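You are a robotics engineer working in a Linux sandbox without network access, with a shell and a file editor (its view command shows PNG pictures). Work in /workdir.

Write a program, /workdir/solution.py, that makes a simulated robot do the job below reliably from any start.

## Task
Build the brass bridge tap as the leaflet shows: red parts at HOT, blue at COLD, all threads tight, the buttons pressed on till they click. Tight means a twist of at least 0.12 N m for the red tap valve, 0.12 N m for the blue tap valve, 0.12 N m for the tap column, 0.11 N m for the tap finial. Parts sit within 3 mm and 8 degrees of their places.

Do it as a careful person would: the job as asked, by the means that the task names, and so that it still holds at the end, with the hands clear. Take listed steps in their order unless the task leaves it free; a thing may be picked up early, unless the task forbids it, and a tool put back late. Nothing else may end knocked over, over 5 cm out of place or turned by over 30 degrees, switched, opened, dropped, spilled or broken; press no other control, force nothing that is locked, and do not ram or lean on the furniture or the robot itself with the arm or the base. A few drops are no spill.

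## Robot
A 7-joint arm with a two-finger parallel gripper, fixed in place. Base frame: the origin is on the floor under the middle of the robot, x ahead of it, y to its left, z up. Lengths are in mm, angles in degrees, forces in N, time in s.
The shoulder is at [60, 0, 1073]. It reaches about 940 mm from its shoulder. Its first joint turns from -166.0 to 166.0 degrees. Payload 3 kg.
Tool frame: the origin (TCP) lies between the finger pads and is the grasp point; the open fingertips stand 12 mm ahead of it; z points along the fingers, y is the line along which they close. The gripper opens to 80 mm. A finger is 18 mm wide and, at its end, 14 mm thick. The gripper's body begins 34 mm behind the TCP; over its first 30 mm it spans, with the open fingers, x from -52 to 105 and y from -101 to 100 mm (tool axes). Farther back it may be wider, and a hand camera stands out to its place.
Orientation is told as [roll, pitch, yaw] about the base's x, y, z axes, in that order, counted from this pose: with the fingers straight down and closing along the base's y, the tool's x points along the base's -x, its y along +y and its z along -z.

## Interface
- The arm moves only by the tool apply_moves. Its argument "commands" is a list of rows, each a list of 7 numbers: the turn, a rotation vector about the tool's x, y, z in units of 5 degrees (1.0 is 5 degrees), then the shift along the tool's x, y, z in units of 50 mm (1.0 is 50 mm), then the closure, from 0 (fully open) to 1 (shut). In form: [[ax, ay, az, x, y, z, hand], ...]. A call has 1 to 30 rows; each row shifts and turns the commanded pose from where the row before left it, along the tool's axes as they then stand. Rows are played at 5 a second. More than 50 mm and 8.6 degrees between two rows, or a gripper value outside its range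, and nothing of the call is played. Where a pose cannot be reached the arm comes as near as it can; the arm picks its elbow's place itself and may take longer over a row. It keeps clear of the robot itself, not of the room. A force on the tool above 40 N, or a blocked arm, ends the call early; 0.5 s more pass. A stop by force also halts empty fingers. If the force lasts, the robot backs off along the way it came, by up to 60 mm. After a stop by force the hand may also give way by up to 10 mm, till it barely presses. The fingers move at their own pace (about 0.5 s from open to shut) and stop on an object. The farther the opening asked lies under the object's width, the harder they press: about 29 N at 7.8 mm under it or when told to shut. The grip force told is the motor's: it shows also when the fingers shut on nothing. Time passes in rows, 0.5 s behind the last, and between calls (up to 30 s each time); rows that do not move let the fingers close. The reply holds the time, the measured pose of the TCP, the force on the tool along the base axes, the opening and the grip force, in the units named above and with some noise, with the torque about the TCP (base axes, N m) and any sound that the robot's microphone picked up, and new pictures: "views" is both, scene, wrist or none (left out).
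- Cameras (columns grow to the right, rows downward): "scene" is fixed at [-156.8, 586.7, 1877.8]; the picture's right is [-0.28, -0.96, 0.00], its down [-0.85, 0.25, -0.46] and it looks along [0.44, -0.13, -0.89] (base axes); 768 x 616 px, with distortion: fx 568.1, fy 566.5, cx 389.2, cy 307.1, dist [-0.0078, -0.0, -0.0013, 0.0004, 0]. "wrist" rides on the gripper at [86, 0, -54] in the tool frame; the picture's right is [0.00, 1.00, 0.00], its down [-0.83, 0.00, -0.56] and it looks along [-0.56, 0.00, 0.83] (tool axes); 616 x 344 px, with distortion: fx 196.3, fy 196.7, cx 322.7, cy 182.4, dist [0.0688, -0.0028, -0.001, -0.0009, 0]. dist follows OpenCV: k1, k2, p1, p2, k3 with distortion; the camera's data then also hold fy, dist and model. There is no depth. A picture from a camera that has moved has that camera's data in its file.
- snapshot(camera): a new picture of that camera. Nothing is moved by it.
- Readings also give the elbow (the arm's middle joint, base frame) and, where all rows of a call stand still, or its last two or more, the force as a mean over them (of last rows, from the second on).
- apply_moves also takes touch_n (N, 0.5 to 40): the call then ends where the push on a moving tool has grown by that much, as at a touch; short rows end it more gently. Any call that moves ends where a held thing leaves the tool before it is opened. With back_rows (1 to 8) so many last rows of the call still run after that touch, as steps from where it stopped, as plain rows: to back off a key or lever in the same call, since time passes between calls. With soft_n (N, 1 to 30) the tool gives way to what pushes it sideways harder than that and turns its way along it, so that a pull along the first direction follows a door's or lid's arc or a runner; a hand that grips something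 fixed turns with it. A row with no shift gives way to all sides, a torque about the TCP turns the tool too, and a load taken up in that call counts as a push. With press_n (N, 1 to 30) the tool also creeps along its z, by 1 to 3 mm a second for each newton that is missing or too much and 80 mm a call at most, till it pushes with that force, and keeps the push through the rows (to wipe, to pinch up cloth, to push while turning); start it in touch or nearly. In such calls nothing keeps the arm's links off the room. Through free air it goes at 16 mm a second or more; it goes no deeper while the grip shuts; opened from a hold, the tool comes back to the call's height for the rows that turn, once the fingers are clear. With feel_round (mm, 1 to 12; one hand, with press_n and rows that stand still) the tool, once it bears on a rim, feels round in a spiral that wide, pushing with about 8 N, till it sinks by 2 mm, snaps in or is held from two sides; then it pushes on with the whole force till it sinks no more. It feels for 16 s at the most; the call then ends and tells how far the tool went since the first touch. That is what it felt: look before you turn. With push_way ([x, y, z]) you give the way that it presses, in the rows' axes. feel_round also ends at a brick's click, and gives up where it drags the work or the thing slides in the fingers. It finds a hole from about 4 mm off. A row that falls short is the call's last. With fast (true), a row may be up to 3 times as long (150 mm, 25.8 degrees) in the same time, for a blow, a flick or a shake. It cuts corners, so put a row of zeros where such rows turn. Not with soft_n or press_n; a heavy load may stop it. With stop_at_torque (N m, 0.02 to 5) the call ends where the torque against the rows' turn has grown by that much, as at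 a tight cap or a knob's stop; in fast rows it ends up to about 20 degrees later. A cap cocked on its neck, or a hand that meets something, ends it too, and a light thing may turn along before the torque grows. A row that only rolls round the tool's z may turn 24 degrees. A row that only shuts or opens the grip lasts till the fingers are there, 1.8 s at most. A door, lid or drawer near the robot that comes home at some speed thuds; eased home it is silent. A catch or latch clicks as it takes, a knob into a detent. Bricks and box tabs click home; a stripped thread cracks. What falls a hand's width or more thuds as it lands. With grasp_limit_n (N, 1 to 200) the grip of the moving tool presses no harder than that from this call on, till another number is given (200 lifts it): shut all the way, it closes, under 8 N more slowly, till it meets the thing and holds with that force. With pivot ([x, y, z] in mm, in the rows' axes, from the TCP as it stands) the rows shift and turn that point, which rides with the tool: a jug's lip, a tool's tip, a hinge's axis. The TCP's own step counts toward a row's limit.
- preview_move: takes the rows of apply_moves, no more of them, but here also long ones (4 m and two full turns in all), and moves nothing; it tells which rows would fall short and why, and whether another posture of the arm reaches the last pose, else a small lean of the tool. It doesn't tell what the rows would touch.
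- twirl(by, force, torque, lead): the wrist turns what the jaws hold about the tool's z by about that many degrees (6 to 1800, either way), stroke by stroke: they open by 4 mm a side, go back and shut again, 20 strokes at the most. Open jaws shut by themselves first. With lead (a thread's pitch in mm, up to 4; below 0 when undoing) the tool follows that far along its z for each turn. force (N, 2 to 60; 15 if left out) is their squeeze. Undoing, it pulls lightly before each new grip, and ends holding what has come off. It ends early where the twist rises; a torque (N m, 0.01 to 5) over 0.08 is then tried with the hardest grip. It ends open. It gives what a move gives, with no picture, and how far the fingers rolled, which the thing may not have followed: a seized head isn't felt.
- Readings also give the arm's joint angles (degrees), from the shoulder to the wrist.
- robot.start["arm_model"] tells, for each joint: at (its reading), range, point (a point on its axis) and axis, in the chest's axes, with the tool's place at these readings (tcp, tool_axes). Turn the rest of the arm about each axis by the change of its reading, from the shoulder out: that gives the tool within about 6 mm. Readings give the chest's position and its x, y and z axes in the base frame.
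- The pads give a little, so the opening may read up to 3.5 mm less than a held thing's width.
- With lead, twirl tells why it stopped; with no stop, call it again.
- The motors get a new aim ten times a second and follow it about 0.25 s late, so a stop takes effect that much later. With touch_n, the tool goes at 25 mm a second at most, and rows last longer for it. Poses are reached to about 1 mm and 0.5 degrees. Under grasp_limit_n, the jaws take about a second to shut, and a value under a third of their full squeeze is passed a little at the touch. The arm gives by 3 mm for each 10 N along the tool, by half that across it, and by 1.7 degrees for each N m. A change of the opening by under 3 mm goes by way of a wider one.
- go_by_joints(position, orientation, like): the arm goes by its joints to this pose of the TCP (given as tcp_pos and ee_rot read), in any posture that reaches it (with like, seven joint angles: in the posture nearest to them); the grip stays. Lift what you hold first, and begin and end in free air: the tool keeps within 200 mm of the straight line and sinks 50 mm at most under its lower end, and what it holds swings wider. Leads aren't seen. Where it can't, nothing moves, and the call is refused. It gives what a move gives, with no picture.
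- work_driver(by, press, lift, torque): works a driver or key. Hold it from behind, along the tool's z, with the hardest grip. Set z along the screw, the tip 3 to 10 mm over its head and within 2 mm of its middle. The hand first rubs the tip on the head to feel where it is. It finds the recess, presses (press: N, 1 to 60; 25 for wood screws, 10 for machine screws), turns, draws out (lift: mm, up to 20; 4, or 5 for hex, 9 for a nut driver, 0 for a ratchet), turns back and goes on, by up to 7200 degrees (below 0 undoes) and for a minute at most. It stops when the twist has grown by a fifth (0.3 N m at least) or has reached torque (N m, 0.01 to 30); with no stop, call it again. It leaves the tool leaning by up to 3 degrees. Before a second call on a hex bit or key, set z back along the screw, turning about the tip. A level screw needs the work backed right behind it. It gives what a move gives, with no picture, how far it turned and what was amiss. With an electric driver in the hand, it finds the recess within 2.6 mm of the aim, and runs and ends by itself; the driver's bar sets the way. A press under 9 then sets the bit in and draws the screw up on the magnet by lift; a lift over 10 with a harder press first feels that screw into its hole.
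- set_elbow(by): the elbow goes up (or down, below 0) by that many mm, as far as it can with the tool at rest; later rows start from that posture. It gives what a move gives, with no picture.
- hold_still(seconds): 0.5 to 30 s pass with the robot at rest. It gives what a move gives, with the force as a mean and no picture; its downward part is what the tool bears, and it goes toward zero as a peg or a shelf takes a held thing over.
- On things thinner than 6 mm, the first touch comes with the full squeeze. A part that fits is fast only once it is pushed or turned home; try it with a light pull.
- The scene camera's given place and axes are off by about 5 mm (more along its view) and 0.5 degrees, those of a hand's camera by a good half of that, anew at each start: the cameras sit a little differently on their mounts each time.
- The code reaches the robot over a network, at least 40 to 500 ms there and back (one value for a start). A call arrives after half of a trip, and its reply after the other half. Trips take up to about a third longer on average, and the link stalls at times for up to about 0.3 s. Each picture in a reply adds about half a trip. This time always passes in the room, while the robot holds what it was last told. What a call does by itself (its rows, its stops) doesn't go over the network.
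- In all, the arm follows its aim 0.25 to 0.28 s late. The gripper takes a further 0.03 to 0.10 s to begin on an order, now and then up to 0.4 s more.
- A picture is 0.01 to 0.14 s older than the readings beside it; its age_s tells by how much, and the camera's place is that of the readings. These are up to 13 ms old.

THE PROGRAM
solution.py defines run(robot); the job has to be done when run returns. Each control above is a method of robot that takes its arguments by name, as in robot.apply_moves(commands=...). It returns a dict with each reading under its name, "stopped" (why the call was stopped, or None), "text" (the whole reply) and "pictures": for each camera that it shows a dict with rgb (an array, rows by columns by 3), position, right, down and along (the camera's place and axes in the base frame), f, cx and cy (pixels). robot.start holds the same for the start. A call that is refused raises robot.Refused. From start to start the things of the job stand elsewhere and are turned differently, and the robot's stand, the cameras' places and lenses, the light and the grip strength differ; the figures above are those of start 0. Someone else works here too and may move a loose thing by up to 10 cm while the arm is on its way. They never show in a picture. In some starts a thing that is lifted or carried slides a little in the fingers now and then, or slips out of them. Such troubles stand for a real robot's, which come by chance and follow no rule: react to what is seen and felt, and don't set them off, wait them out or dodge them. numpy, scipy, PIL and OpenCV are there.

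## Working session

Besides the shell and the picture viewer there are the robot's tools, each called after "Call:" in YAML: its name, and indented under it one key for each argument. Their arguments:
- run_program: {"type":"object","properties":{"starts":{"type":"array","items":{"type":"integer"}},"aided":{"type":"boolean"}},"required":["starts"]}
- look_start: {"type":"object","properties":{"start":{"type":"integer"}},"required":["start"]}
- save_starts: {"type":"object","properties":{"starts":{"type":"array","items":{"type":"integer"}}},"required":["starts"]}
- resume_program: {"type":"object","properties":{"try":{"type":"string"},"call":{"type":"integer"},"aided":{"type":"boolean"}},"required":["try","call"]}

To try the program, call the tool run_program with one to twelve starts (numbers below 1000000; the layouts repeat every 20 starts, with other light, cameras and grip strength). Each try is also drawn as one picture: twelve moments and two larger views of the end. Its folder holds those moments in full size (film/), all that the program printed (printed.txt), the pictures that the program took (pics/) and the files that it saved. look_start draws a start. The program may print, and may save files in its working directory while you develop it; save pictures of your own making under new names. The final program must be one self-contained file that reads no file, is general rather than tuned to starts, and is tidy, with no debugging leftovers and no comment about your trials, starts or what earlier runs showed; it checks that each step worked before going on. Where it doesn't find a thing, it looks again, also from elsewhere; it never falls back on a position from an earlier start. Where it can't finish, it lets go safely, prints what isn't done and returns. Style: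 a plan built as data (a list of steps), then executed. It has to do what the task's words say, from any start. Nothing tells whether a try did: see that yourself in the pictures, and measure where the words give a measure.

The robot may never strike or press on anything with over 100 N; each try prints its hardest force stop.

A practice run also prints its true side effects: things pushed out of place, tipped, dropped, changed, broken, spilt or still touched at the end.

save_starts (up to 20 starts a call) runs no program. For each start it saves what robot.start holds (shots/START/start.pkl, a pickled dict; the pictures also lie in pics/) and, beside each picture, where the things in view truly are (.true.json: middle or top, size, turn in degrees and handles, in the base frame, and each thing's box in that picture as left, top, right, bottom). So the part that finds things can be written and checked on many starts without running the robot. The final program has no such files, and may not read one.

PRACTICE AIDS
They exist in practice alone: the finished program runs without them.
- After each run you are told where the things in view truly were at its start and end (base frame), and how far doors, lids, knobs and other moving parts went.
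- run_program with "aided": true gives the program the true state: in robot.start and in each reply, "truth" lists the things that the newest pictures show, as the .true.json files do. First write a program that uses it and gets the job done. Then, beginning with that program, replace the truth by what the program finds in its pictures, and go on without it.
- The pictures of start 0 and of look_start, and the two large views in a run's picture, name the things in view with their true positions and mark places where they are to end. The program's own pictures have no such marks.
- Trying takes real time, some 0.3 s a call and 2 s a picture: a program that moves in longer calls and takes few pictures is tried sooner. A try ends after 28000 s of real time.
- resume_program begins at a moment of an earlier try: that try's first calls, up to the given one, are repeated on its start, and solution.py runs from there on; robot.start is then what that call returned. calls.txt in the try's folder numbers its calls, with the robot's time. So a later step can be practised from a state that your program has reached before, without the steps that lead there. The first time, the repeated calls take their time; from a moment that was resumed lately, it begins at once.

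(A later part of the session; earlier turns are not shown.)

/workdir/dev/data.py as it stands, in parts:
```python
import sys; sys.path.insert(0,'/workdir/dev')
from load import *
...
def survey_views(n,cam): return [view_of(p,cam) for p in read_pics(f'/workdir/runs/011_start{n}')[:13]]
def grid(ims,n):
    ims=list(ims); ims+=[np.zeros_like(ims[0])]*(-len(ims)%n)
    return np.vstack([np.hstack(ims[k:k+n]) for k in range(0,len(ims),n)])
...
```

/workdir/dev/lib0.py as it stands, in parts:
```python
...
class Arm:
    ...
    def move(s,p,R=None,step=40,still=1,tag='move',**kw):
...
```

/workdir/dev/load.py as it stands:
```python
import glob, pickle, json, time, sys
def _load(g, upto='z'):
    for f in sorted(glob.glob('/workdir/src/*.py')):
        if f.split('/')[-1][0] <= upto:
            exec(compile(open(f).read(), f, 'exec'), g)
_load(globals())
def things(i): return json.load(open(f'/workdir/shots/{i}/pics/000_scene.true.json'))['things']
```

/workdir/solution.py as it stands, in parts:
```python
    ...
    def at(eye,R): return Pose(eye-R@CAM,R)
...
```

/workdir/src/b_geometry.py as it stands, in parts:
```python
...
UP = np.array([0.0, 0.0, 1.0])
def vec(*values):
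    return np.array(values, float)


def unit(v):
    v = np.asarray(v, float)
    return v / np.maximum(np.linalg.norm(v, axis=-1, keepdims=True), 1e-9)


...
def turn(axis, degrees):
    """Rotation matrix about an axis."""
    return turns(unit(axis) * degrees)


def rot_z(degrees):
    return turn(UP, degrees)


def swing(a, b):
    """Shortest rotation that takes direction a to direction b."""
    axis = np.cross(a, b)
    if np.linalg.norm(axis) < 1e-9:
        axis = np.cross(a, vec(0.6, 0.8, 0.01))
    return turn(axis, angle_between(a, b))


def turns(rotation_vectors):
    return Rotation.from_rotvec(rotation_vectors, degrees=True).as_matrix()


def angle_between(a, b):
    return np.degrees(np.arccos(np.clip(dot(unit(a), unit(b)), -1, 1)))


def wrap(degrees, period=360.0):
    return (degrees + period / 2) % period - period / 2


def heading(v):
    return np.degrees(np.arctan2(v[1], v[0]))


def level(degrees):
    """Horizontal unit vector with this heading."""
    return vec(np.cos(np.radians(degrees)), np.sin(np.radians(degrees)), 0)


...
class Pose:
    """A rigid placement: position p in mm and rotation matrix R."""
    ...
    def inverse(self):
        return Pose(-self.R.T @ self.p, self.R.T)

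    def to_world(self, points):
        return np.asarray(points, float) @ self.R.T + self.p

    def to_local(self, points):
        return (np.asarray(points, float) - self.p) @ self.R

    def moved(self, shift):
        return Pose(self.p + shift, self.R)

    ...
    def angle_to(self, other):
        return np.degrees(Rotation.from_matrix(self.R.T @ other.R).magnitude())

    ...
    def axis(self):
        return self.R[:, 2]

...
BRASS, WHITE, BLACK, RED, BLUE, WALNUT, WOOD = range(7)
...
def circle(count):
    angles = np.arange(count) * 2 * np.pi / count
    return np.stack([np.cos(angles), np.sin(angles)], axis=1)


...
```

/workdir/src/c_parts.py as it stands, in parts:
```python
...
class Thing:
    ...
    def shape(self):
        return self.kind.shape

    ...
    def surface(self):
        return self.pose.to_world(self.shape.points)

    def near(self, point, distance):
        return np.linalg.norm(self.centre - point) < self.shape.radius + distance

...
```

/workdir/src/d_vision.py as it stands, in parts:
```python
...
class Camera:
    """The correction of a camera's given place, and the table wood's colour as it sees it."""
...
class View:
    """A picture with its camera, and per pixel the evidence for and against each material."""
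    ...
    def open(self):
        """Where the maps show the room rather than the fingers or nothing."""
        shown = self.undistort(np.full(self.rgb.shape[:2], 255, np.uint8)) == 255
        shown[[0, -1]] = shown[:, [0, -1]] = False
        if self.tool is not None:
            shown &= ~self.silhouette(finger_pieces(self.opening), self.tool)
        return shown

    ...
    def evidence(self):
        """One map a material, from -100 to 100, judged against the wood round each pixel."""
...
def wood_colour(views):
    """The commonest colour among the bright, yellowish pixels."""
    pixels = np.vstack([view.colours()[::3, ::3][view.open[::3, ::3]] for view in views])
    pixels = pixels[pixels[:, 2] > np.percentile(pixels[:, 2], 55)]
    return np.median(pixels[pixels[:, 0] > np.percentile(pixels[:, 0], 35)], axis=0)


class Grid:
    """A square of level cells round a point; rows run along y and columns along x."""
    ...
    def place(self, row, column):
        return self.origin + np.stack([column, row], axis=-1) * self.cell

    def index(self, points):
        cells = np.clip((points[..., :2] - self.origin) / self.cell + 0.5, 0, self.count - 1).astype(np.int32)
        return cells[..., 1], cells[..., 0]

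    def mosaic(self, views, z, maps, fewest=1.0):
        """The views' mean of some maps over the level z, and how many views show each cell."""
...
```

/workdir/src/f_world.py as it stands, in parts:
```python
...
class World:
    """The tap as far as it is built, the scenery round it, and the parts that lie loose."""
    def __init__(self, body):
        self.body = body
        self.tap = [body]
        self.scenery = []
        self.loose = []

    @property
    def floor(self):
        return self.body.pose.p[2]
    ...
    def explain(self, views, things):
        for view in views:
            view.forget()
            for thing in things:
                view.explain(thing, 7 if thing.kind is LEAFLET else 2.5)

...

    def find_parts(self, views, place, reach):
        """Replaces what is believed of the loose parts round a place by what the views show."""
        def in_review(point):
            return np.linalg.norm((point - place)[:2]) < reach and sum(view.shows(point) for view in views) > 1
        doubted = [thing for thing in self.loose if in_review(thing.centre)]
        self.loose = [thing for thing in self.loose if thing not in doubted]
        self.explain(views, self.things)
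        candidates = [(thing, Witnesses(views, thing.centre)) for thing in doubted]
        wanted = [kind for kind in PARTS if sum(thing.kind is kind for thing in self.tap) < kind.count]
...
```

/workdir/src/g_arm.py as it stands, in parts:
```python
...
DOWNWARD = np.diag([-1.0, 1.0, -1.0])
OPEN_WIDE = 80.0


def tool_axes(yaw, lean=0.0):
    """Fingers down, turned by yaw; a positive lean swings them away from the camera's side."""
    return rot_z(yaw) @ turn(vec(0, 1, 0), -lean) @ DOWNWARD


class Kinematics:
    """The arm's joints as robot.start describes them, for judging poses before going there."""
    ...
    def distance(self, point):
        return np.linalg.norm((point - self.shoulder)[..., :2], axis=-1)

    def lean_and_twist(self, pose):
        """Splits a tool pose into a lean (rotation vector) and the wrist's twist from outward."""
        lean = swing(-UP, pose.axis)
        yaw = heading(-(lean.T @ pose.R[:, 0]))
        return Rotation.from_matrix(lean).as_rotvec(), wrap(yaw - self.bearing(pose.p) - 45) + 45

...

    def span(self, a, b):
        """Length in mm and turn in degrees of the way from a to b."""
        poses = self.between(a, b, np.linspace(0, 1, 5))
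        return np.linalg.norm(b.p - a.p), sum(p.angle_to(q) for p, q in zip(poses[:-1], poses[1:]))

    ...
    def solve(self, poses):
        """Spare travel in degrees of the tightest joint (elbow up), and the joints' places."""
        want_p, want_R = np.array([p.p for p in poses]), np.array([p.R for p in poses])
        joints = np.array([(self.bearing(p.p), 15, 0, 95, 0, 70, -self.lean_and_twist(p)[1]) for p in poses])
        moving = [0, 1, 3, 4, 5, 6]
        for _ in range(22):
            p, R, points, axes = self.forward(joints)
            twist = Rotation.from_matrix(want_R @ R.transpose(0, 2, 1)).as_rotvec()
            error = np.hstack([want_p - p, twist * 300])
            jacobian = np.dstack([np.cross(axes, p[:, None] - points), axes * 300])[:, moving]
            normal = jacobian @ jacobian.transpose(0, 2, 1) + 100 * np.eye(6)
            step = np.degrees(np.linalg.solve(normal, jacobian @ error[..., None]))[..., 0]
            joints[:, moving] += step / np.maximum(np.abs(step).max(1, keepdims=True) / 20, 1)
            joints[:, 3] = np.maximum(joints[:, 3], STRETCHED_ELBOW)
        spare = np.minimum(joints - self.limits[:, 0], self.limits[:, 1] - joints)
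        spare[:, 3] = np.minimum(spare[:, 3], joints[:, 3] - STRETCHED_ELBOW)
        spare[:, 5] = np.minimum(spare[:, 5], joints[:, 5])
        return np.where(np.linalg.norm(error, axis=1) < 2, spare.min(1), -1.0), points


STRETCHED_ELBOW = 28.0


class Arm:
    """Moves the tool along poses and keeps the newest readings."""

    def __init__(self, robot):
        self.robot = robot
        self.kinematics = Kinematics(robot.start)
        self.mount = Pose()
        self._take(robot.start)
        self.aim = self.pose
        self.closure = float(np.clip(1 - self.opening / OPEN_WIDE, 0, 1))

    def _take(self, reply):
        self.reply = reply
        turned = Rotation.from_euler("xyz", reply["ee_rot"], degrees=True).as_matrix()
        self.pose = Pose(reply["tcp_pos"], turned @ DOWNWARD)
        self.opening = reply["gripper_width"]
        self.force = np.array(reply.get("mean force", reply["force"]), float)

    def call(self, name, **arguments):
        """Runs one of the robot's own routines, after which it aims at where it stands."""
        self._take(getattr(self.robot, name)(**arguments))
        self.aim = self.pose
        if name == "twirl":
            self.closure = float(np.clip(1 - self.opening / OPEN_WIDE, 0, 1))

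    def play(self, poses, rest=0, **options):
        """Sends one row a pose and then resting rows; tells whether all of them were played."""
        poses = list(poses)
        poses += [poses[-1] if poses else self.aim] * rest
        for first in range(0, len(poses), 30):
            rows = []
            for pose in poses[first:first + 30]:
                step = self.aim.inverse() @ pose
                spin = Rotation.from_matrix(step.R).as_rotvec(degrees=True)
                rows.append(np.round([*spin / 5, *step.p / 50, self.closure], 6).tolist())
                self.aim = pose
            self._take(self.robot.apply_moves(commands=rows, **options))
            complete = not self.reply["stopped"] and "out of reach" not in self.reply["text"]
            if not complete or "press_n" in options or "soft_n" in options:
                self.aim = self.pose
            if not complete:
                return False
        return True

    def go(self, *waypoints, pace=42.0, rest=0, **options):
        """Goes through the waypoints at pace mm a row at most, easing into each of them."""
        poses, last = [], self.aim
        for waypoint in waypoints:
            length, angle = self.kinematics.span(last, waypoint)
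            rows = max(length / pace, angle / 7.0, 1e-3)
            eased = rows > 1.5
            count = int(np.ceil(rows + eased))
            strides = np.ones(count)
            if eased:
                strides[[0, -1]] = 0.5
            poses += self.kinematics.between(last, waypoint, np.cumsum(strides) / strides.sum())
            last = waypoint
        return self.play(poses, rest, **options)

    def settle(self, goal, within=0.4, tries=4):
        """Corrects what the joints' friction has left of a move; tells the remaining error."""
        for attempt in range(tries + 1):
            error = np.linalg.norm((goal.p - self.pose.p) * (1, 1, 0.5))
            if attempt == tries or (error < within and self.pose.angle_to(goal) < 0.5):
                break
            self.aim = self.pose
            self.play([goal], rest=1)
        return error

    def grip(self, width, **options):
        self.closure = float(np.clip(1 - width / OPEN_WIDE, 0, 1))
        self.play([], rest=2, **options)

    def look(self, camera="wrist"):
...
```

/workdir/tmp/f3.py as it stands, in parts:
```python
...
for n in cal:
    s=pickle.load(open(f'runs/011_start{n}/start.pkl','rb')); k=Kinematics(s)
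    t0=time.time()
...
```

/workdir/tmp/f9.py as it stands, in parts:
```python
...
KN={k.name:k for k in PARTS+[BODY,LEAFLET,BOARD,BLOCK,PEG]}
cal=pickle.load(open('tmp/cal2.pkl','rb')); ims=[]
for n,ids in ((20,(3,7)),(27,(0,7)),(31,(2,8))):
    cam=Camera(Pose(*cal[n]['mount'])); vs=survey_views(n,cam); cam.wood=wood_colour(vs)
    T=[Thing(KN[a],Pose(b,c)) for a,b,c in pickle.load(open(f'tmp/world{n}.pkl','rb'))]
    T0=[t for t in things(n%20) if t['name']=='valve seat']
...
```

```bash
cd /workdir; python - <<'E'
s=open('src/g_arm.py').read()
i=s.index("STRETCHED_ELBOW = 28.0")
s=s[:i]+'''class Arm:
    """Moves the tool along poses and keeps the newest readings."""

    def __init__(self, robot):
        self.robot = robot
        self.kinematics = Kinematics(robot.start)
        self.camera = Camera()
        self._take(robot.start)
        self.width = OPEN_WIDE

    def _take(self, reply):
        self.reply = reply
        turned = Rotation.from_euler("xyz", reply["ee_rot"], degrees=True).as_matrix()
        self.pose = Pose(reply["tcp_pos"], turned @ DOWNWARD)
        self.opening = reply["gripper_width"]
        self.stopped = reply["stopped"] or ""

    def call(self, name, **arguments):
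        self._take(getattr(self.robot, name)(**arguments))

    def play(self, poses, rest=0, **options):
        """Sends one row a pose and then resting rows; tells whether all of them were played."""
        closure = float(np.clip(1 - self.width / OPEN_WIDE, 0, 1))
        rows = []
        for before, after in zip([self.pose, *poses], poses):
            step = before.inverse() @ after
            spin = Rotation.from_matrix(step.R).as_rotvec(degrees=True)
            rows.append(np.round([*spin / 5, *step.p / 50, closure], 6).tolist())
        rows += [[0.0] * 6 + [closure]] * rest
        for first in range(0, len(rows), 30):
            self.call("apply_moves", commands=rows[first:first + 30], **options)
            if self.stopped or "out of reach" in self.reply["text"]:
                return False
        return True

    def go(self, *waypoints, pace=42.0, rest=0, **options):
        """Goes through the waypoints at pace mm a row at most, easing out of and into rest."""
        path = [self.pose, *waypoints]
        legs = [self.kinematics.span(a, b) for a, b in zip(path[:-1], path[1:])]
        marks = np.cumsum([0] + [max(length / pace, angle / 7.0, 1e-6) for length, angle in legs])
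        eased = marks[-1] > 1.5
        strides = np.ones(int(np.ceil(marks[-1] + eased)))
        strides[[0, -1]] = 0.5
        stations = np.interp(np.cumsum(strides) / strides.sum() * marks[-1], marks, np.arange(len(path)))
        legs = np.minimum(stations.astype(int), len(waypoints) - 1)
        poses = [self.kinematics.between(path[leg], path[leg + 1], [station - leg])[0]
                 for leg, station in zip(legs, stations)]
        return self.play(poses, rest, **options)

    def settle(self, goal, within=0.4, tries=3):
        """Corrects what the joints' friction has left of a move."""
        for _ in range(tries):
            if np.linalg.norm((goal.p - self.pose.p) * (1, 1, 0.4)) < within and self.pose.angle_to(goal) < 0.5:
                return
            self.go(goal, pace=5, rest=1)

    def grip(self, width, **options):
        self.width = width
        self.play([], rest=2, **options)

    def look(self):
        return View(self.robot.snapshot(camera="wrist")["pictures"]["wrist"], self.camera, self.pose, self.opening)

    def overview(self):
        return View(self.robot.snapshot(camera="scene")["pictures"]["scene"], Camera())
'''
s=s.replace("OPEN_WIDE = 80.0\n","OPEN_WIDE = 80.0\nSTRETCHED_ELBOW = 28.0\nCAMERA_PLACE = vec(86, 0, -54)\n")
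s=s.replace('''    def lean_and_twist(self, pose):''','''    def facing(self, point, twist, outward=0.0, lean=0.0):
        """Tool axes over a point: twisted from the outward direction, and tipped to point outward."""
        bearing = self.bearing(point)
        return turn(np.cross(level(bearing), UP), outward) @ tool_axes(bearing + twist, lean)

    def lean_and_twist(self, pose):''')
open('src/g_arm.py','w').write(s)
E
cat > src/h_plan.py <<'E'
# ---------------------------------------------------------------- keeping clear

FINGERTIP = 12.3


def box_points(xs, ys, zs, spacing):
    """Points on the faces of a box that is given by its range along each axis."""
    ticks = [np.linspace(low, high, int(np.ceil((high - low) / spacing)) + 1) for low, high in (xs, ys, zs)]
    points = np.array(list(itertools.product(*ticks)))
    return points[np.any((points == points.min(0)) | (points == points.max(0)), axis=1)]


def finger_points(inner, outer):
    """The room that the fingers take while their gap changes between two widths."""
    points = box_points((-9.5, 9.5), (0, 1), (-34, FINGERTIP), 4.0)
    points = np.vstack([points + (0, share, 0) for share in np.linspace(0, 1, 9)])
    points = points[points[:, 1] <= 1]
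    thickness = np.clip(10 - 0.55 * points[:, 2], 14.5, 28)
    points[:, 1] = inner / 2 + points[:, 1] * ((outer - inner) / 2 + thickness)
    return np.vstack([points, points * (1, -1, 1)])


HAND_POINTS = np.vstack([box_points((-31, 31), (-101, 101), (-108, -34), 13),
                         box_points((-53, -31), (-26, 26), (-104, -42), 13),
                         box_points((31, 70), (-18, 18), (-110, -72), 13),
                         box_points((70, 105), (-18, 18), (-95, -48), 13),
                         box_points((-50, 50), (-50, 50), (-240, -108), 25)])


class Relief:
    """The heights of things as seen from above, each widened by a margin on demand."""

    def __init__(self, things, floor, middle):
        self.grid = Grid(middle, 720, 1.5)
        self.heights = np.full((self.grid.count, self.grid.count), floor, np.float32)
        for thing in things:
            points = thing.surface.astype(np.float32)
            np.maximum.at(self.heights, self.grid.index(points), points[:, 2])
        self.widened = {}

    def under(self, points, margin):
        if margin not in self.widened:
            size = 2 * round(margin / self.grid.cell) + 1
            brush = cv2.getStructuringElement(cv2.MORPH_ELLIPSE if 3 < size < 20 else cv2.MORPH_RECT, (size, size))
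            self.widened[margin] = cv2.dilate(self.heights, brush)
        return self.widened[margin][self.grid.index(points)]

    def clearance(self, poses, points, margin):
        """For each pose, the least height over the relief of some points that ride with it."""
        points = points.astype(np.float32)
        gaps = []
        for first in range(0, len(poses), 200):
            batch = poses[first:first + 200]
            placed = (points @ np.array([pose.R.T for pose in batch], np.float32)
                      + np.array([pose.p for pose in batch], np.float32)[:, None])
            gaps.append((placed[..., 2] - self.under(placed, margin)).min(1))
        return np.concatenate(gaps) if gaps else np.zeros(0)


# ---------------------------------------------------------------- planning

@dataclass
class Grasp:
    """The tool's pose in a part's frame, the width held, and the opening to come down with."""
    tool: Pose
    width: float
    opening: float
    cost: float = 0.0


def grip_axes(grip, pitches):
    """Tool axes in the part's frame for closing on a grip; at pitch 0 they point down its axis."""
    frame = swing(UP, grip.axis) if grip.axis[2] < 0.999 else np.eye(3)
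    return [frame @ tool_axes(angle - 90, pitch) for angle in grip.flats or range(0, 360, 15) for pitch in pitches]


class Planner:
    """Finds tool poses that the arm can reach and that keep it clear of what is on the table."""

    def __init__(self, kinematics, world):
        self.kinematics, self.world = kinematics, world

    def relief(self, without=(), extra=()):
        things = [thing for thing in self.world.things if thing not in without] + list(extra)
        return Relief(things, self.world.floor, self.world.body.pose.p)

    def reachable(self, poses, relief):
        """Which poses the arm reaches with travel to spare and its forearm over the relief."""
        spare, joints = self.kinematics.solve(poses)
        forearm = np.linspace(joints[:, 3], joints[:, 5], 7, axis=1)
        return (spare > 5) & ((forearm[..., 2] - relief.under(forearm, 50)).min(1) > 70)

    def first_reachable(self, options, poses_of, relief):
        """The first of some options all of whose poses are reachable."""
        for first in range(0, len(options), 40):
            batch = options[first:first + 40]
            fine = self.reachable([pose for option in batch for pose in poses_of(option)], relief)
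            fine = fine.reshape(len(batch), -1).all(1)
            if fine.any():
                return batch[fine.argmax()]
        return None

    def effort(self, a, b):
        """About how many seconds it takes to get from one pose to another."""
        (lean_a, twist_a), (lean_b, twist_b) = self.kinematics.lean_and_twist(a), self.kinematics.lean_and_twist(b)
        angle = np.hypot(twist_a - twist_b, np.degrees(np.linalg.norm(lean_a - lean_b)))
        return max(angle / 35, np.linalg.norm(a.p - b.p) / 200)

    def route(self, start, goal, opening, held=None):
        """Poses from straight over the start to straight over the goal that pass above everything."""
        length, angle = self.kinematics.span(start, goal)
        rows = max(length / 42, angle / 7)
        shares = np.linspace(0, 1, int(3 * rows) + 2)
        poses = self.kinematics.between(start, goal, shares)
        for pose in poses[1:-1]:
            pose.p += level(self.kinematics.bearing(pose.p)) * max(0, 310 - self.kinematics.distance(pose.p))
        points = np.vstack([HAND_POINTS, finger_points(opening, opening)[::3]]
                           + ([held.surface[::7]] if held else []))
        lift = np.maximum(16 - self.relief().clearance(poses, points, 13), 0)
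        apart = np.maximum(np.abs(shares[:, None] - shares) * rows - 0.6, 0)
        lift = np.maximum((lift - 35 * apart).max(1), 0)
        return [pose.moved(height * UP) for pose, height in zip(poses, lift)]

    def vantage(self, place, distance, near, unlike=()):
        """A handy pose from which the hand camera sees a place, and from another side than before."""
        relief = self.relief()
        axes = [near.R] + [self.kinematics.facing(place, twist, outward)
                           for twist in range(-90, 200, 30) for outward in (0, 20, 40)]
        rays = unit(vec((-0.45, 0, 1), (-0.45, 0.55, 1), (-0.45, -0.55, 1), (-0.1, 0, 1), (-0.8, 0, 1)))
        options = []
        for R, ray, length in itertools.product(axes, rays, (distance, 1.3 * distance, 1.7 * distance)):
            sight = R @ ray
            line = place - sight * np.arange(35, length, 8)[:, None]
            if sight[2] < -0.6:
                pose = Pose(place - sight * length - R @ CAMERA_PLACE, R)
                hidden = np.any(line[:, 2] < relief.under(line, 6))
                alike = sum(max(0, 42 - angle_between(sight, place - eye)) for eye in unlike)
                options.append((self.effort(near, pose) + 8 * hidden + alike / 4 + 12 * (length / distance - 1), pose))
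        poses = [pose for _, pose in sorted(options, key=lambda option: option[0])]
        points = np.vstack([HAND_POINTS, finger_points(OPEN_WIDE, OPEN_WIDE)[::3]])
        poses = list(itertools.compress(poses, relief.clearance(poses, points, 13) > 18))
        return self.first_reachable(poses, lambda pose: [pose], relief)

    def clear_grasps(self, thing, grip, tools, relief):
        """Of some tool poses in a part's frame, those that touch nothing else, as grasps."""
        own = thing.shape.points[::5]
        tools = [tool for tool in tools if (thing.pose.R @ tool.axis)[2] < -0.35
                 and abs((thing.pose.R @ tool.R[:, 1])[2]) < 0.6]
        poses = [thing.pose @ tool for tool in tools]
        palm = relief.clearance(poses, HAND_POINTS, 7)
        tools = [tool for tool, gap in zip(tools, palm) if gap > 4 and self.fits_in_hand(tool.to_local(own), grip)]
        grasps = []
        for play, margin, cost in ((13, 4.5, 0), (8, 3, 3), (5, 1.5, 10)):
            opening = max(grip.width, grip.clear_width) + play
            gaps = relief.clearance([thing.pose @ tool for tool in tools],
                                    finger_points(grip.width + 2 * margin, opening), margin)
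            grasps += [Grasp(tool, grip.width, opening, cost) for tool, gap in zip(tools, gaps) if gap > 1.2]
            tools = [tool for tool, gap in zip(tools, gaps) if gap <= 1.2]
        return grasps

    @staticmethod
    def fits_in_hand(points, grip):
        """Whether a part, given in the tool's frame, stays off the palm and lets the pads close."""
        x, y, z = points.T
        on_palm = (z < -31) & (x > -56) & (x < 34) | (z < -45)
        between = (np.abs(x) < 8) & (z < FINGERTIP) & (z > -10)
        return not on_palm.any() and not np.any(between & (np.abs(y) > grip.width / 2 + 2))

    def fitting_grasp(self, thing, places, near, relief):
        """A grasp by which a part goes straight from where it lies to one of its places."""
        kind, grip = thing.kind, thing.kind.grips[0]
        axes = [tool_axes(0), tool_axes(180)] if kind is SPOUT else grip_axes(grip, [0])
        frames = [Pose()]
        if kind is SPOUT:
            frames = [Pose()]
        grasps = self.clear_grasps(thing, grip, [frame @ Pose(kind.held_at, R) for frame in frames for R in axes], relief)
        options = [(grasp.cost + self.effort(near, thing.pose @ grasp.tool)
                    + 12 * (kind is SPOUT and grasp.tool.R[0, 0] > 0), grasp) for grasp in grasps]
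        grasps = [grasp for _, grasp in sorted(options, key=lambda option: option[0])]
        if kind is SPOUT:
            grasps = [grasp for grasp in grasps if self.reachable([places[0] @ grasp.tool], relief)[0]]
        return self.first_reachable(grasps, lambda grasp: self.pick_poses(thing, grasp), relief)

    @staticmethod
    def pick_poses(thing, grasp):
        pose = thing.pose @ grasp.tool
        return [pose, pose.moved(50 * UP)]
E
```

```text
(no output)
```

```bash
cd /workdir; cat > src/h_plan.py <<'E'
# ---------------------------------------------------------------- keeping clear

FINGERTIP = 12.3


def box_points(xs, ys, zs, spacing):
    """Points on the faces of a box that is given by its range along each axis."""
    ticks = [np.linspace(low, high, int(np.ceil((high - low) / spacing)) + 1) for low, high in (xs, ys, zs)]
    points = np.array(list(itertools.product(*ticks)))
    return points[np.any((points == points.min(0)) | (points == points.max(0)), axis=1)]


def finger_points(inner, outer):
    """The room that the fingers take while their gap changes between two widths."""
    points = box_points((0, 4), (0, 6), (0, 8), 1) * (4.75, 1 / 6, -5.8) + (-9.5, 0, FINGERTIP)
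    thickness = np.clip(10 - 0.55 * points[:, 2], 14.5, 28)
    points[:, 1] = inner / 2 + points[:, 1] * ((outer - inner) / 2 + thickness)
    return np.vstack([points, points * (1, -1, 1)])


HAND_POINTS = np.vstack([box_points((-31, 31), (-101, 101), (-108, -34), 13),
                         box_points((-53, -31), (-26, 26), (-104, -42), 13),
                         box_points((31, 70), (-18, 18), (-110, -72), 13),
                         box_points((70, 105), (-18, 18), (-95, -48), 13),
                         box_points((-50, 50), (-50, 50), (-240, -108), 25)])
HAND_REACH = 108.0


class Relief:
    """The heights of things as seen from above, each widened by a margin on demand."""

    def __init__(self, things, floor, middle):
        self.grid = Grid(middle, 720, 1.5)
        self.heights = np.full((self.grid.count, self.grid.count), floor, np.float32)
        for thing in things:
            points = thing.surface.astype(np.float32)
            np.maximum.at(self.heights, self.grid.index(points), points[:, 2])
        self.widened = {}

    def under(self, points, margin):
        if margin not in self.widened:
            size = 2 * round(margin / self.grid.cell) + 1
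            brush = cv2.getStructuringElement(cv2.MORPH_ELLIPSE if 3 < size < 20 else cv2.MORPH_RECT, (size, size))
            self.widened[margin] = cv2.dilate(self.heights, brush)
        return self.widened[margin][self.grid.index(points)]

    def room(self, points, height):
        """Level distances from points to the nearest thing that rises over a height."""
        distances = cv2.distanceTransform((self.heights <= height).astype(np.uint8), cv2.DIST_L2, 5)
        return distances[self.grid.index(points)] * self.grid.cell

    def clearance(self, poses, points, margin):
        """For each pose, the least height over the relief of some points that ride with it."""
        points = points.astype(np.float32)
        gaps = [np.zeros(0)]
        for first in range(0, len(poses), 200):
            batch = poses[first:first + 200]
            placed = (points @ np.array([pose.R.T for pose in batch], np.float32)
                      + np.array([pose.p for pose in batch], np.float32)[:, None])
            gaps.append((placed[..., 2] - self.under(placed, margin)).min(1))
        return np.concatenate(gaps)


# ---------------------------------------------------------------- planning

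@dataclass
class Grasp:
    """The tool's pose in a part's frame, the width held, and the opening to come down with."""
    tool: Pose
    width: float
    opening: float
    cost: float = 0.0


def cheapest_first(options, costs):
    return [options[i] for i in np.argsort(costs, kind="stable")]


def grip_axes(grip, pitches):
    """Tool axes in the part's frame for closing on a grip; at pitch 0 they point down its axis."""
    frame = swing(UP, grip.axis)
    leaning = [tool_axes(-90, pitch) for pitch in pitches]
    return [spun @ R for spun in (frame @ rot_z(angle) for angle in grip.flats or range(0, 360, 15)) for R in leaning]


def fits_in_hand(points, width):
    """Whether a part, given in the tool's frame, stays off the palm and lets the pads close."""
    x, y, z = points.T
    on_palm = (z < -31.5) & (x > -56) & (x < 34) | (z < -45)
    in_the_way = (np.abs(x) < 8) & (z < FINGERTIP) & (np.abs(y) > width / 2 + 2)
    return not (on_palm | in_the_way).any()


def righting(kind, held, width):
    """How best to set down a part that has this pose in the tool's frame.

    Gives a cost, the tool's direction that then points down, and the TCP's height over the table.
    """
    top = held.R @ kind.rest[2]
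    if kind.flips and top[2] > 0:
        top = -top
    angles = np.radians(np.arange(-80, 81, 4))
    downs = np.vstack([-top, np.stack([np.sin(angles), 0 * angles, np.cos(angles)], axis=1)])
    corners = vec((31, 101, -34), (-53, 26, -42), (105, 18, -48), (-31, 101, -34), (-50, 50, -108))
    tips = vec((9.5, width / 2 + 21, FINGERTIP), (-9.5, width / 2 + 21, FINGERTIP))
    sideways = np.column_stack([downs[:, 0], np.abs(downs[:, 1]), downs[:, 2]])
    hand = np.maximum((sideways @ corners.T).max(1) + 6, (sideways @ tips.T).max(1) + 1.5)
    part = (downs @ held.to_world(kind.shape.hull).T).max(1)
    drop, tilt = np.maximum(hand - part, 0), angle_between(-downs, top)
    costs = (np.where(tilt < kind.steady, 12 * (tilt / kind.steady) ** 2, 30 + tilt / 3)
             + np.where(drop < kind.steady / 6, 1.5 * drop, 500) + (angle_between(downs, UP) / 35) ** 2)
    best = costs.argmin()
    return costs[best], downs[best], max(hand[best], part[best])


class Planner:
    """Finds tool poses that the arm can reach and that keep it clear of what is on the table."""

    def __init__(self, kinematics, world):
        self.kinematics, self.world = kinematics, world

    def relief(self, without=(), extra=()):
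        things = [thing for thing in self.world.things if thing not in without] + list(extra)
        return Relief(things, self.world.floor, self.world.body.pose.p)

    def reachable(self, poses, relief):
        """Which poses the arm reaches with travel to spare and its forearm over the relief."""
        spare, joints = self.kinematics.solve(poses)
        forearm = np.linspace(joints[:, 3], joints[:, 5], 7, axis=1)
        return (spare > 5) & ((forearm[..., 2] - relief.under(forearm, 50)).min(1) > 70)

    def first_reachable(self, options, poses_of, relief):
        """The first of some options all of whose poses are reachable, or None."""
        for first in range(0, len(options), 40):
            batch = options[first:first + 40]
            fine = self.reachable([pose for option in batch for pose in poses_of(option)], relief)
            fine = fine.reshape(len(batch), -1).all(1)
            if fine.any():
                return batch[fine.argmax()]
        return None

    def efforts(self, start, goals):
        """About how many seconds it takes to get from a pose to each of some others."""
        leans, twists = self.kinematics.leans_and_twists([start, *goals])
        angles = np.hypot(twists - twists[0], np.degrees(np.linalg.norm(leans - leans[0], axis=1)))
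        return np.maximum(angles[1:] / 35, [np.linalg.norm(goal.p - start.p) / 200 for goal in goals])

    def route(self, start, goal, opening, held=None):
        """Poses from straight over the start to straight over the goal that pass above everything."""
        length, angle = self.kinematics.span(start, goal)
        rows = max(length / 42, angle / 7)
        shares = np.linspace(0, 1, int(3 * rows) + 2)
        poses = self.kinematics.between(start, goal, shares)
        for pose in poses[1:-1]:
            pose.p += level(self.kinematics.bearing(pose.p)) * max(0, 310 - self.kinematics.distance(pose.p))
        points = np.vstack([HAND_POINTS, finger_points(opening, opening)] + ([held.surface[::7]] if held else []))
        lift = np.maximum(16 - self.relief().clearance(poses, points, 13), 0)
        apart = np.maximum(np.abs(shares[:, None] - shares) * rows - 0.6, 0)
        lift = np.maximum((lift - 35 * apart).max(1), 0)
        return [pose.moved(height * UP) for pose, height in zip(poses, lift)]

    def vantage(self, place, distance, near, unlike=()):
        """A handy pose from which the hand camera sees a place, and from another side than before."""
        relief = self.relief()
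        axes = [near.R] + [self.kinematics.facing(place, twist, outward)
                           for twist in range(-90, 200, 30) for outward in (0, 20, 40)]
        rays = unit(vec((-0.45, 0, 1), (-0.45, 0.55, 1), (-0.45, -0.55, 1), (-0.1, 0, 1), (-0.8, 0, 1)))
        poses, costs = [], []
        for R, ray, stretch in itertools.product(axes, rays, (1, 1.3, 1.7)):
            sight = R @ ray
            if sight[2] < -0.6:
                line = place - sight * np.arange(35, stretch * distance, 8)[:, None]
                hidden = np.any(line[:, 2] < relief.under(line, 7))
                alike = sum(max(0, 42 - angle_between(sight, place - pose.to_world(CAMERA_PLACE))) for pose in unlike)
                poses.append(Pose(place - sight * stretch * distance - R @ CAMERA_PLACE, R))
                costs.append(8 * hidden + alike / 4 + 12 * (stretch - 1))
        poses = cheapest_first(poses, costs + self.efforts(near, poses))
        points = np.vstack([HAND_POINTS, finger_points(OPEN_WIDE, OPEN_WIDE)])
        poses = list(itertools.compress(poses, relief.clearance(poses, points, 13) > 18))
        return self.first_reachable(poses, lambda pose: [pose], relief)

    def clear_grasps(self, thing, grip, tools, relief):
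        """Of some tool poses in a part's frame, those that touch nothing else, as grasps."""
        up = thing.pose.R[2]
        tools = [tool for tool in tools if up @ tool.axis < -0.35 and abs(up @ tool.R[:, 1]) < 0.6]
        gaps = relief.clearance([thing.pose @ tool for tool in tools], HAND_POINTS, 7)
        tools = [tool for tool, gap in zip(tools, gaps)
                 if gap > 4 and fits_in_hand(tool.to_local(thing.shape.points[::5]), grip.width)]
        grasps = []
        for play, margin, cost in ((14, 4.5, 0), (9, 3, 3), (5, 1.5, 10)):
            opening = max(grip.width, grip.clear_width) + play
            gaps = relief.clearance([thing.pose @ tool for tool in tools],
                                    finger_points(grip.width + 2 * margin, opening), margin)
            grasps += [Grasp(tool, grip.width, opening, cost) for tool, gap in zip(tools, gaps) if gap > 1.2]
            tools = [tool for tool, gap in zip(tools, gaps) if gap <= 1.2]
        return grasps

    def best_grasp(self, thing, grasps, near, relief):
        def poses(grasp):
            return [thing.pose @ grasp.tool, (thing.pose @ grasp.tool).moved(50 * UP)]
        efforts = self.efforts(near, [thing.pose @ grasp.tool for grasp in grasps])
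        return self.first_reachable(cheapest_first(grasps, efforts + [grasp.cost for grasp in grasps]), poses, relief)

    def fitting_grasp(self, thing, near, relief, places=()):
        """A grasp by which a part can be fitted; places are poses that it must then be able to take."""
        kind, grip = thing.kind, thing.kind.grips[0]
        axes = [tool_axes(0), tool_axes(180)] if kind is SPOUT else grip_axes(grip, [0])
        grasps = self.clear_grasps(thing, grip, [Pose(kind.held_at, R) for R in axes], relief)
        for grasp in grasps:
            camera_faces_away = np.linalg.norm(grasp.tool.to_world(CAMERA_PLACE)[:2]) > 100
            grasp.cost += 12 * camera_faces_away
        if places:
            grasps = [grasp for grasp in grasps if self.reachable([place @ grasp.tool for place in places], relief).all()]
        return self.best_grasp(thing, grasps, near, relief)

    def shifting_grasp(self, thing, near, relief):
        """A grasp by which a part can be set down elsewhere, as nearly upright as may be."""
        for aside in (0, 4, 7):
            grasps = []
            for rank, grip in enumerate(thing.kind.grips):
                offsets = [vec(x, 0, z) for x in {-aside, aside} for z in (1, 4.5, 8)]
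                tools = [Pose(grip.point - R @ offset, R)
                         for R in grip_axes(grip, range(-180, 180, 8)) for offset in offsets]
                for grasp in self.clear_grasps(thing, grip, tools, relief):
                    pose = thing.pose @ grasp.tool
                    grasp.cost += (righting(thing.kind, grasp.tool.inverse(), grip.width)[0] + rank
                                   + 0.04 * np.sum((grip.point - grasp.tool.p) ** 2)
                                   + (angle_between(pose.axis, -UP) / 35) ** 2 + 25 * pose.R[2, 1] ** 2)
                    grasps += [grasp] * int(grasp.cost < 400)
            grasp = self.best_grasp(thing, grasps, near, relief)
            if grasp:
                return grasp
        return None

    def free_spots(self, kind, near, relief):
        """Bare places on the table within easy reach, the handiest first, with a cost for each."""
        spots, floor = self.world.bare_spots, self.world.floor
        distances = self.kinematics.distance(spots)
        room = relief.room(spots, floor + 1)
        costs = (np.linalg.norm(spots - near.p, axis=1) / 100 + np.maximum(np.abs(distances - 550) - 110, 0) / 8
                 + np.maximum(kind.shape.radius + 35 - room, 0) / 3
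                 + np.maximum(HAND_REACH + 25 - relief.room(spots, floor + 50), 0) / 8)
        if kind.shape.high[2] > 50:
            for other in self.world.loose:
                costs += np.maximum(HAND_REACH + 25 - np.linalg.norm(spots - other.centre, axis=1), 0) / 15
        order = [i for i in np.argsort(costs) if room[i] > min(kind.shape.radius, 30) + 12][:40]
        return spots[order], costs[order]

    def putting_pose(self, held, width, near):
        """Where the tool sets the held part down on a free spot."""
        relief = self.relief()
        _, down, height = righting(held.kind, held.pose, width)
        tipped = swing(DOWNWARD @ down, -UP) @ DOWNWARD
        poses, costs = [], []
        for spot, cost in zip(*self.free_spots(held.kind, near, relief)):
            for R in turns(np.outer(range(0, 360, 20), UP)) @ tipped:
                poses.append(Pose(spot - (R @ held.centre) * (1, 1, 0) + height * UP, R))
                costs.append(cost)
        poses = cheapest_first(poses, costs + self.efforts(near, poses))
        fine = ((relief.clearance(poses, HAND_POINTS, 7) > 4)
                & (relief.clearance(poses, finger_points(width, width + 12), 4.5) > 1))
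        poses = [pose for pose in itertools.compress(poses, fine)
                 if relief.under(pose.to_world(held.surface[::9]), 13).max() < self.world.floor + 1]
        return self.first_reachable(poses, lambda pose: [pose, pose.moved(50 * UP)], relief)
E
python - <<'E'
s=open('src/g_arm.py').read()
a=s.index("    def lean_and_twist(self, pose):"); b=s.index("    def span(self")
s=s[:a]+'''    def leans_and_twists(self, poses):
        """Splits tool poses into leans (rotation vectors) and the wrist's twists from outward."""
        axes = np.array([pose.R for pose in poses])
        leans = unit(np.cross(-UP, axes[:, :, 2])) * np.radians(angle_between(axes[:, :, 2], -UP))[:, None]
        yaws = heading(-Rotation.from_rotvec(-leans).apply(axes[:, :, 0]))
        return leans, wrap(yaws - self.bearing(np.array([pose.p for pose in poses])) - 45) + 45

    def between(self, a, b, shares):
        """Poses on the straight way from a to b, with the wrist kept off its end stop."""
        (lean_a, lean_b), (twist_a, twist_b) = self.leans_and_twists([a, b])
        shares = np.asarray(shares, float)[:, None]
        yaws = self.bearing(a.p) + twist_a + shares * (wrap(self.bearing(b.p) - self.bearing(a.p)) + twist_b - twist_a)
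        axes = Rotation.from_rotvec(lean_a + (lean_b - lean_a) * shares).as_matrix() @ turns(yaws * UP) @ DOWNWARD
        return [Pose(p, R) for p, R in zip(a.p + (b.p - a.p) * shares, axes)]

'''+s[b:]
s=s.replace("""        joints = np.array([(self.bearing(p.p), 15, 0, 95, 0, 70, -self.lean_and_twist(p)[1]) for p in poses])
""","""        joints = np.tile(vec(0, 15, 0, 95, 0, 70, 0), (len(poses), 1))
        joints[:, 0], joints[:, 6] = self.bearing(want_p), -self.leans_and_twists(poses)[1]
""")
open('src/g_arm.py','w').write(s)
s=open('src/b_geometry.py').read()
s=s.replace("return np.degrees(np.arctan2(v[1], v[0]))","return np.degrees(np.arctan2(v[..., 1], v[..., 0]))")
open('src/b_geometry.py','w').write(s)
s=open('src/f_world.py').read()
s=s.replace("""        self.loose = []

    @property""","""        self.loose = []
        self.bare_spots = np.empty((0, 3))

    @property""",1)
s=s.replace('''    def find_parts(self''','''    def find_bare_spots(self, views):
        """Places that show plain wood and lie well within the spread of the things on the table."""
        grid = Grid(self.body.pose.p, 650, 5.0)
        layers, _ = grid.mosaic(views, self.floor, lambda view: view.evidence[[WOOD]] / 100)
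        spots = grid.place(*np.nonzero(ndimage.minimum_filter(layers[0], 5)[::4, ::4] > 0.3) * np.array([[4], [4]]))
        certain = [thing for thing in self.things if thing.kind.colour not in (WHITE, BLACK)]
        sides = ConvexHull(np.vstack([thing.pose.to_world(thing.shape.hull)[:, :2] for thing in certain])).equations
        spots = spots[(spots @ sides[:, :2].T + sides[:, 2]).max(1) < -30]
        self.bare_spots = np.insert(spots, 2, self.floor, axis=1)

    def find_parts(self''')
open('src/f_world.py','w').write(s)
E
cat > tmp/g2.py <<'E'
import sys; sys.path.insert(0,'/workdir/dev')
from data import *
KN={k.name:k for k in PARTS+[BODY,LEAFLET,BOARD,BLOCK,PEG]}
cal=pickle.load(open('tmp/cal2.pkl','rb')); ims=[]
def world_of(n):
    T=[Thing(KN[a],Pose(b,c)) for a,b,c in pickle.load(open(f'tmp/world{n}.pkl','rb'))]
    W=World(T[0]); W.scenery=[t for t in T[1:] if t.kind not in PARTS]; W.loose=[t for t in T if t.kind in PARTS]; return W
for n in map(int,sys.argv[1:]):
    s=pickle.load(open(f'runs/011_start{n}/start.pkl','rb')); k=Kinematics(s)
    cam=Camera(Pose(*cal[n]['mount'])); vs=survey_views(n,cam); cam.wood=wood_colour(vs)
    W=world_of(n); W.explain(vs,W.things); W.find_bare_spots(vs); P=Planner(k,W)
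    near=Pose(W.body.pose.at(250),k.facing(W.body.pose.p,45))
    print(n,len(W.bare_spots))
    for t in list(W.loose):
        t0=time.time(); R=P.relief([t]); g=P.fitting_grasp(t,near,R); t1=time.time()
        v=P.vantage(t.centre,165,near); v2=P.vantage(t.centre,185,v,[v]) if v else None
        if not(v and v2): print('   no vantage',t.kind.name)
        t2=time.time()
        if g and g.cost==0: continue
        line=f'   {t.kind.name} r={k.distance(t.centre):.0f} tilt={t.pose.tilt:.0f} '
        if g: print(line,'tight',g.cost); continue
        g=P.shifting_grasp(t,near,R); t3=time.time()
        if not g: print(line,'NO GRASP'); continue
        held=Thing(t.kind,g.tool.inverse()); W.loose.remove(t); put=P.putting_pose(held,g.width,t.pose@g.tool); W.loose.append(t)
        print(line,f'cost {g.cost:.0f} lean {angle_between((t.pose@g.tool).axis,-UP):.0f} w {g.width} at {g.tool.p.round()}', 'NO PUT' if not put else f'put lean {angle_between(put.axis,-UP):.0f} tilt {(put@held.pose).tilt:.0f} r {k.distance(put.p):.0f} moved {np.linalg.norm(put.p-t.centre):.0f}',np.diff([t0,t1,t2,t3,time.time()]).round(1))
    R=P.relief(); im=cv2.cvtColor(np.clip((R.heights-W.floor)*2+40*(R.heights>W.floor+1),0,255).astype('u1'),cv2.COLOR_GRAY2BGR)
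    for r,c in zip(*R.grid.index(W.bare_spots)): cv2.circle(im,(int(c),int(r)),2,(0,255,0),-1)
    r,c=R.grid.index(k.shoulder); cv2.circle(im,(int(c),int(r)),int(440/1.5),(0,0,255),1); cv2.circle(im,(int(c),int(r)),int(660/1.5),(0,0,255),1)
    ims.append(cv2.resize(im[::-1],None,fx=.5,fy=.5,interpolation=cv2.INTER_AREA))
cv2.imwrite(f'tmp/{"ab"[int(sys.argv[1])>20]}.png',grid(ims,3))
E
python tmp/g2.py 20 21 23 24 25 > tmp/o1 & python tmp/g2.py 26 27 28 30 31 > tmp/o2; wait; cat tmp/o1 tmp/o2
```

```text
20 384
   column r=851 tilt=0  cost 1 lean 20 w 12.2 at [ 0. -0. 99.] put lean 20 tilt 0 r 640 moved 335 [0.1 0.5 1.5 0.4]
   finial r=866 tilt=0  NO GRASP
   red button r=718 tilt=20  tight 3
21 359
   column r=847 tilt=0  cost 1 lean 20 w 12.2 at [ 0. -0. 99.] put lean 20 tilt 0 r 664 moved 628 [0.1 0.5 2.  0.3]
   handle r=373 tilt=36  cost 15 lean 8 w 27 at [ 2.  2. 17.] put lean 40 tilt 4 r 638 moved 298 [0.  0.4 0.2 0.3]
   seal r=477 tilt=20  NO GRASP
   seat r=522 tilt=0  cost 5 lean 4 w 18 at [ 6.  0. 15.] put lean 4 tilt 0 r 620 moved 378 [0.  0.4 0.6 0.2]
   red button r=693 tilt=28  NO GRASP
23 453
   cover r=690 tilt=150  cost 69 lean 25 w 35 at [ 4. -4.  4.] put lean 32 tilt 100 r 518 moved 316 [0.  0.4 0.3 0.3]
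   seal r=468 tilt=28  NO GRASP
   seat r=682 tilt=0  tight 10
   blue button r=562 tilt=18  NO GRASP
24 324
   red valve r=823 tilt=0  cost 2 lean 12 w 8.8 at [ 0. -0. 42.] put lean 12 tilt 0 r 687 moved 367 [0.1 0.5 1.1 0.4]
   seat r=803 tilt=0  cost 6 lean 28 w 18 at [-0.  2. 17.] put lean 28 tilt 0 r 688 moved 315 [0.  0.5 1.1 0.3]
   blue button r=655 tilt=22  NO GRASP
   seal r=688 tilt=52  cost 12 lean 16 w 27.6 at [ 4.  2. 14.] put lean 48 tilt 20 r 483 moved 389 [0.  0.9 0.6 0.3]
25 330
   handle r=685 tilt=15  NO GRASP
   seal r=342 tilt=0  NO GRASP
   red button r=486 tilt=97  cost 69 lean 11 w 21 at [-8.  5. 12.] put lean 32 tilt 68 r 494 moved 295 [0.  0.5 0.6 0.3]
   seat r=774 tilt=83  NO GRASP
   blue button r=393 tilt=24  NO GRASP
26 416
   seal r=521 tilt=11  NO GRASP
   red button r=852 tilt=0  cost 5 lean 20 w 21 at [ 2.  3. 16.] put lean 20 tilt 0 r 625 moved 279 [0.1 0.5 1.8 0.3]
   seat r=582 tilt=0  cost 6 lean 28 w 18 at [-1. -2. 17.] put lean 28 tilt 0 r 618 moved 158 [0.  0.4 0.7 0.3]
27 402
   spout r=660 tilt=11  cost 4 lean 15 w 15 at [70. -1. 40.] put lean 13 tilt 10 r 443 moved 354 [0.  0.5 0.3 0.4]
   cover r=652 tilt=96  NO GRASP
28 327
   red valve r=800 tilt=0  cost 2 lean 4 w 8.8 at [ 0. -0. 42.] put lean 4 tilt 0 r 502 moved 410 [0.  0.4 0.9 0.3]
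   finial r=880 tilt=0  NO GRASP
   seal r=573 tilt=0  NO GRASP
   seal r=543 tilt=43  cost 11 lean 18 w 27.6 at [-0.  3. 15.] put lean 48 tilt 12 r 510 moved 379 [0.1 0.5 0.7 0.3]
   blue valve r=769 tilt=0  tight 3
   seat r=813 tilt=0  cost 3 lean 4 w 18 at [-1. -0. 15.] put lean 4 tilt 0 r 519 moved 303 [0.1 0.5 0.2 0.3]
   blue button r=751 tilt=42  NO GRASP
30 313
   spout r=652 tilt=6  cost 1 lean 11 w 15 at [70. -0. 33.] put lean 11 tilt 10 r 538 moved 426 [0.  0.7 0.4 0.3]
   column r=799 tilt=0  cost 0 lean 12 w 12.2 at [ 0. -0. 99.] put lean 12 tilt 0 r 538 moved 310 [0.1 0.6 2.6 0.4]
   finial r=599 tilt=102  NO GRASP
   red button r=851 tilt=0  cost 5 lean 20 w 21 at [-2.  3. 16.] put lean 20 tilt 0 r 542 moved 310 [0.1 0.5 2.  0.3]
   seat r=871 tilt=0  cost 6 lean 28 w 18 at [-1.  2. 17.] put lean 28 tilt 0 r 540 moved 332 [0.1 0.4 2.2 0.3]
   seat r=680 tilt=0  cost 15 lean 4 w 18 at [-2. -6. 15.] put lean 4 tilt 0 r 533 moved 214 [0.1 0.6 1.  0.3]
   blue button r=737 tilt=33  NO GRASP
31 407
   cover r=555 tilt=0  cost 3 lean 12 w 35 at [-2. -0. 17.] put lean 12 tilt 0 r 500 moved 59 [0.  0.5 0.3 0.3]
   handle r=670 tilt=0  tight 10
   handle r=553 tilt=32  tight 3
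   finial r=858 tilt=0  NO GRASP
   blue valve r=883 tilt=0  cost 3 lean 28 w 8.8 at [-0.  0. 42.] put lean 28 tilt 0 r 857 moved 48 [0.1 0.5 1.6 0.3]
   seat r=803 tilt=0  cost 3 lean 4 w 18 at [-0. -0. 15.] put lean 4 tilt 0 r 498 moved 431 [0.1 0.4 0.3 0.3]
```

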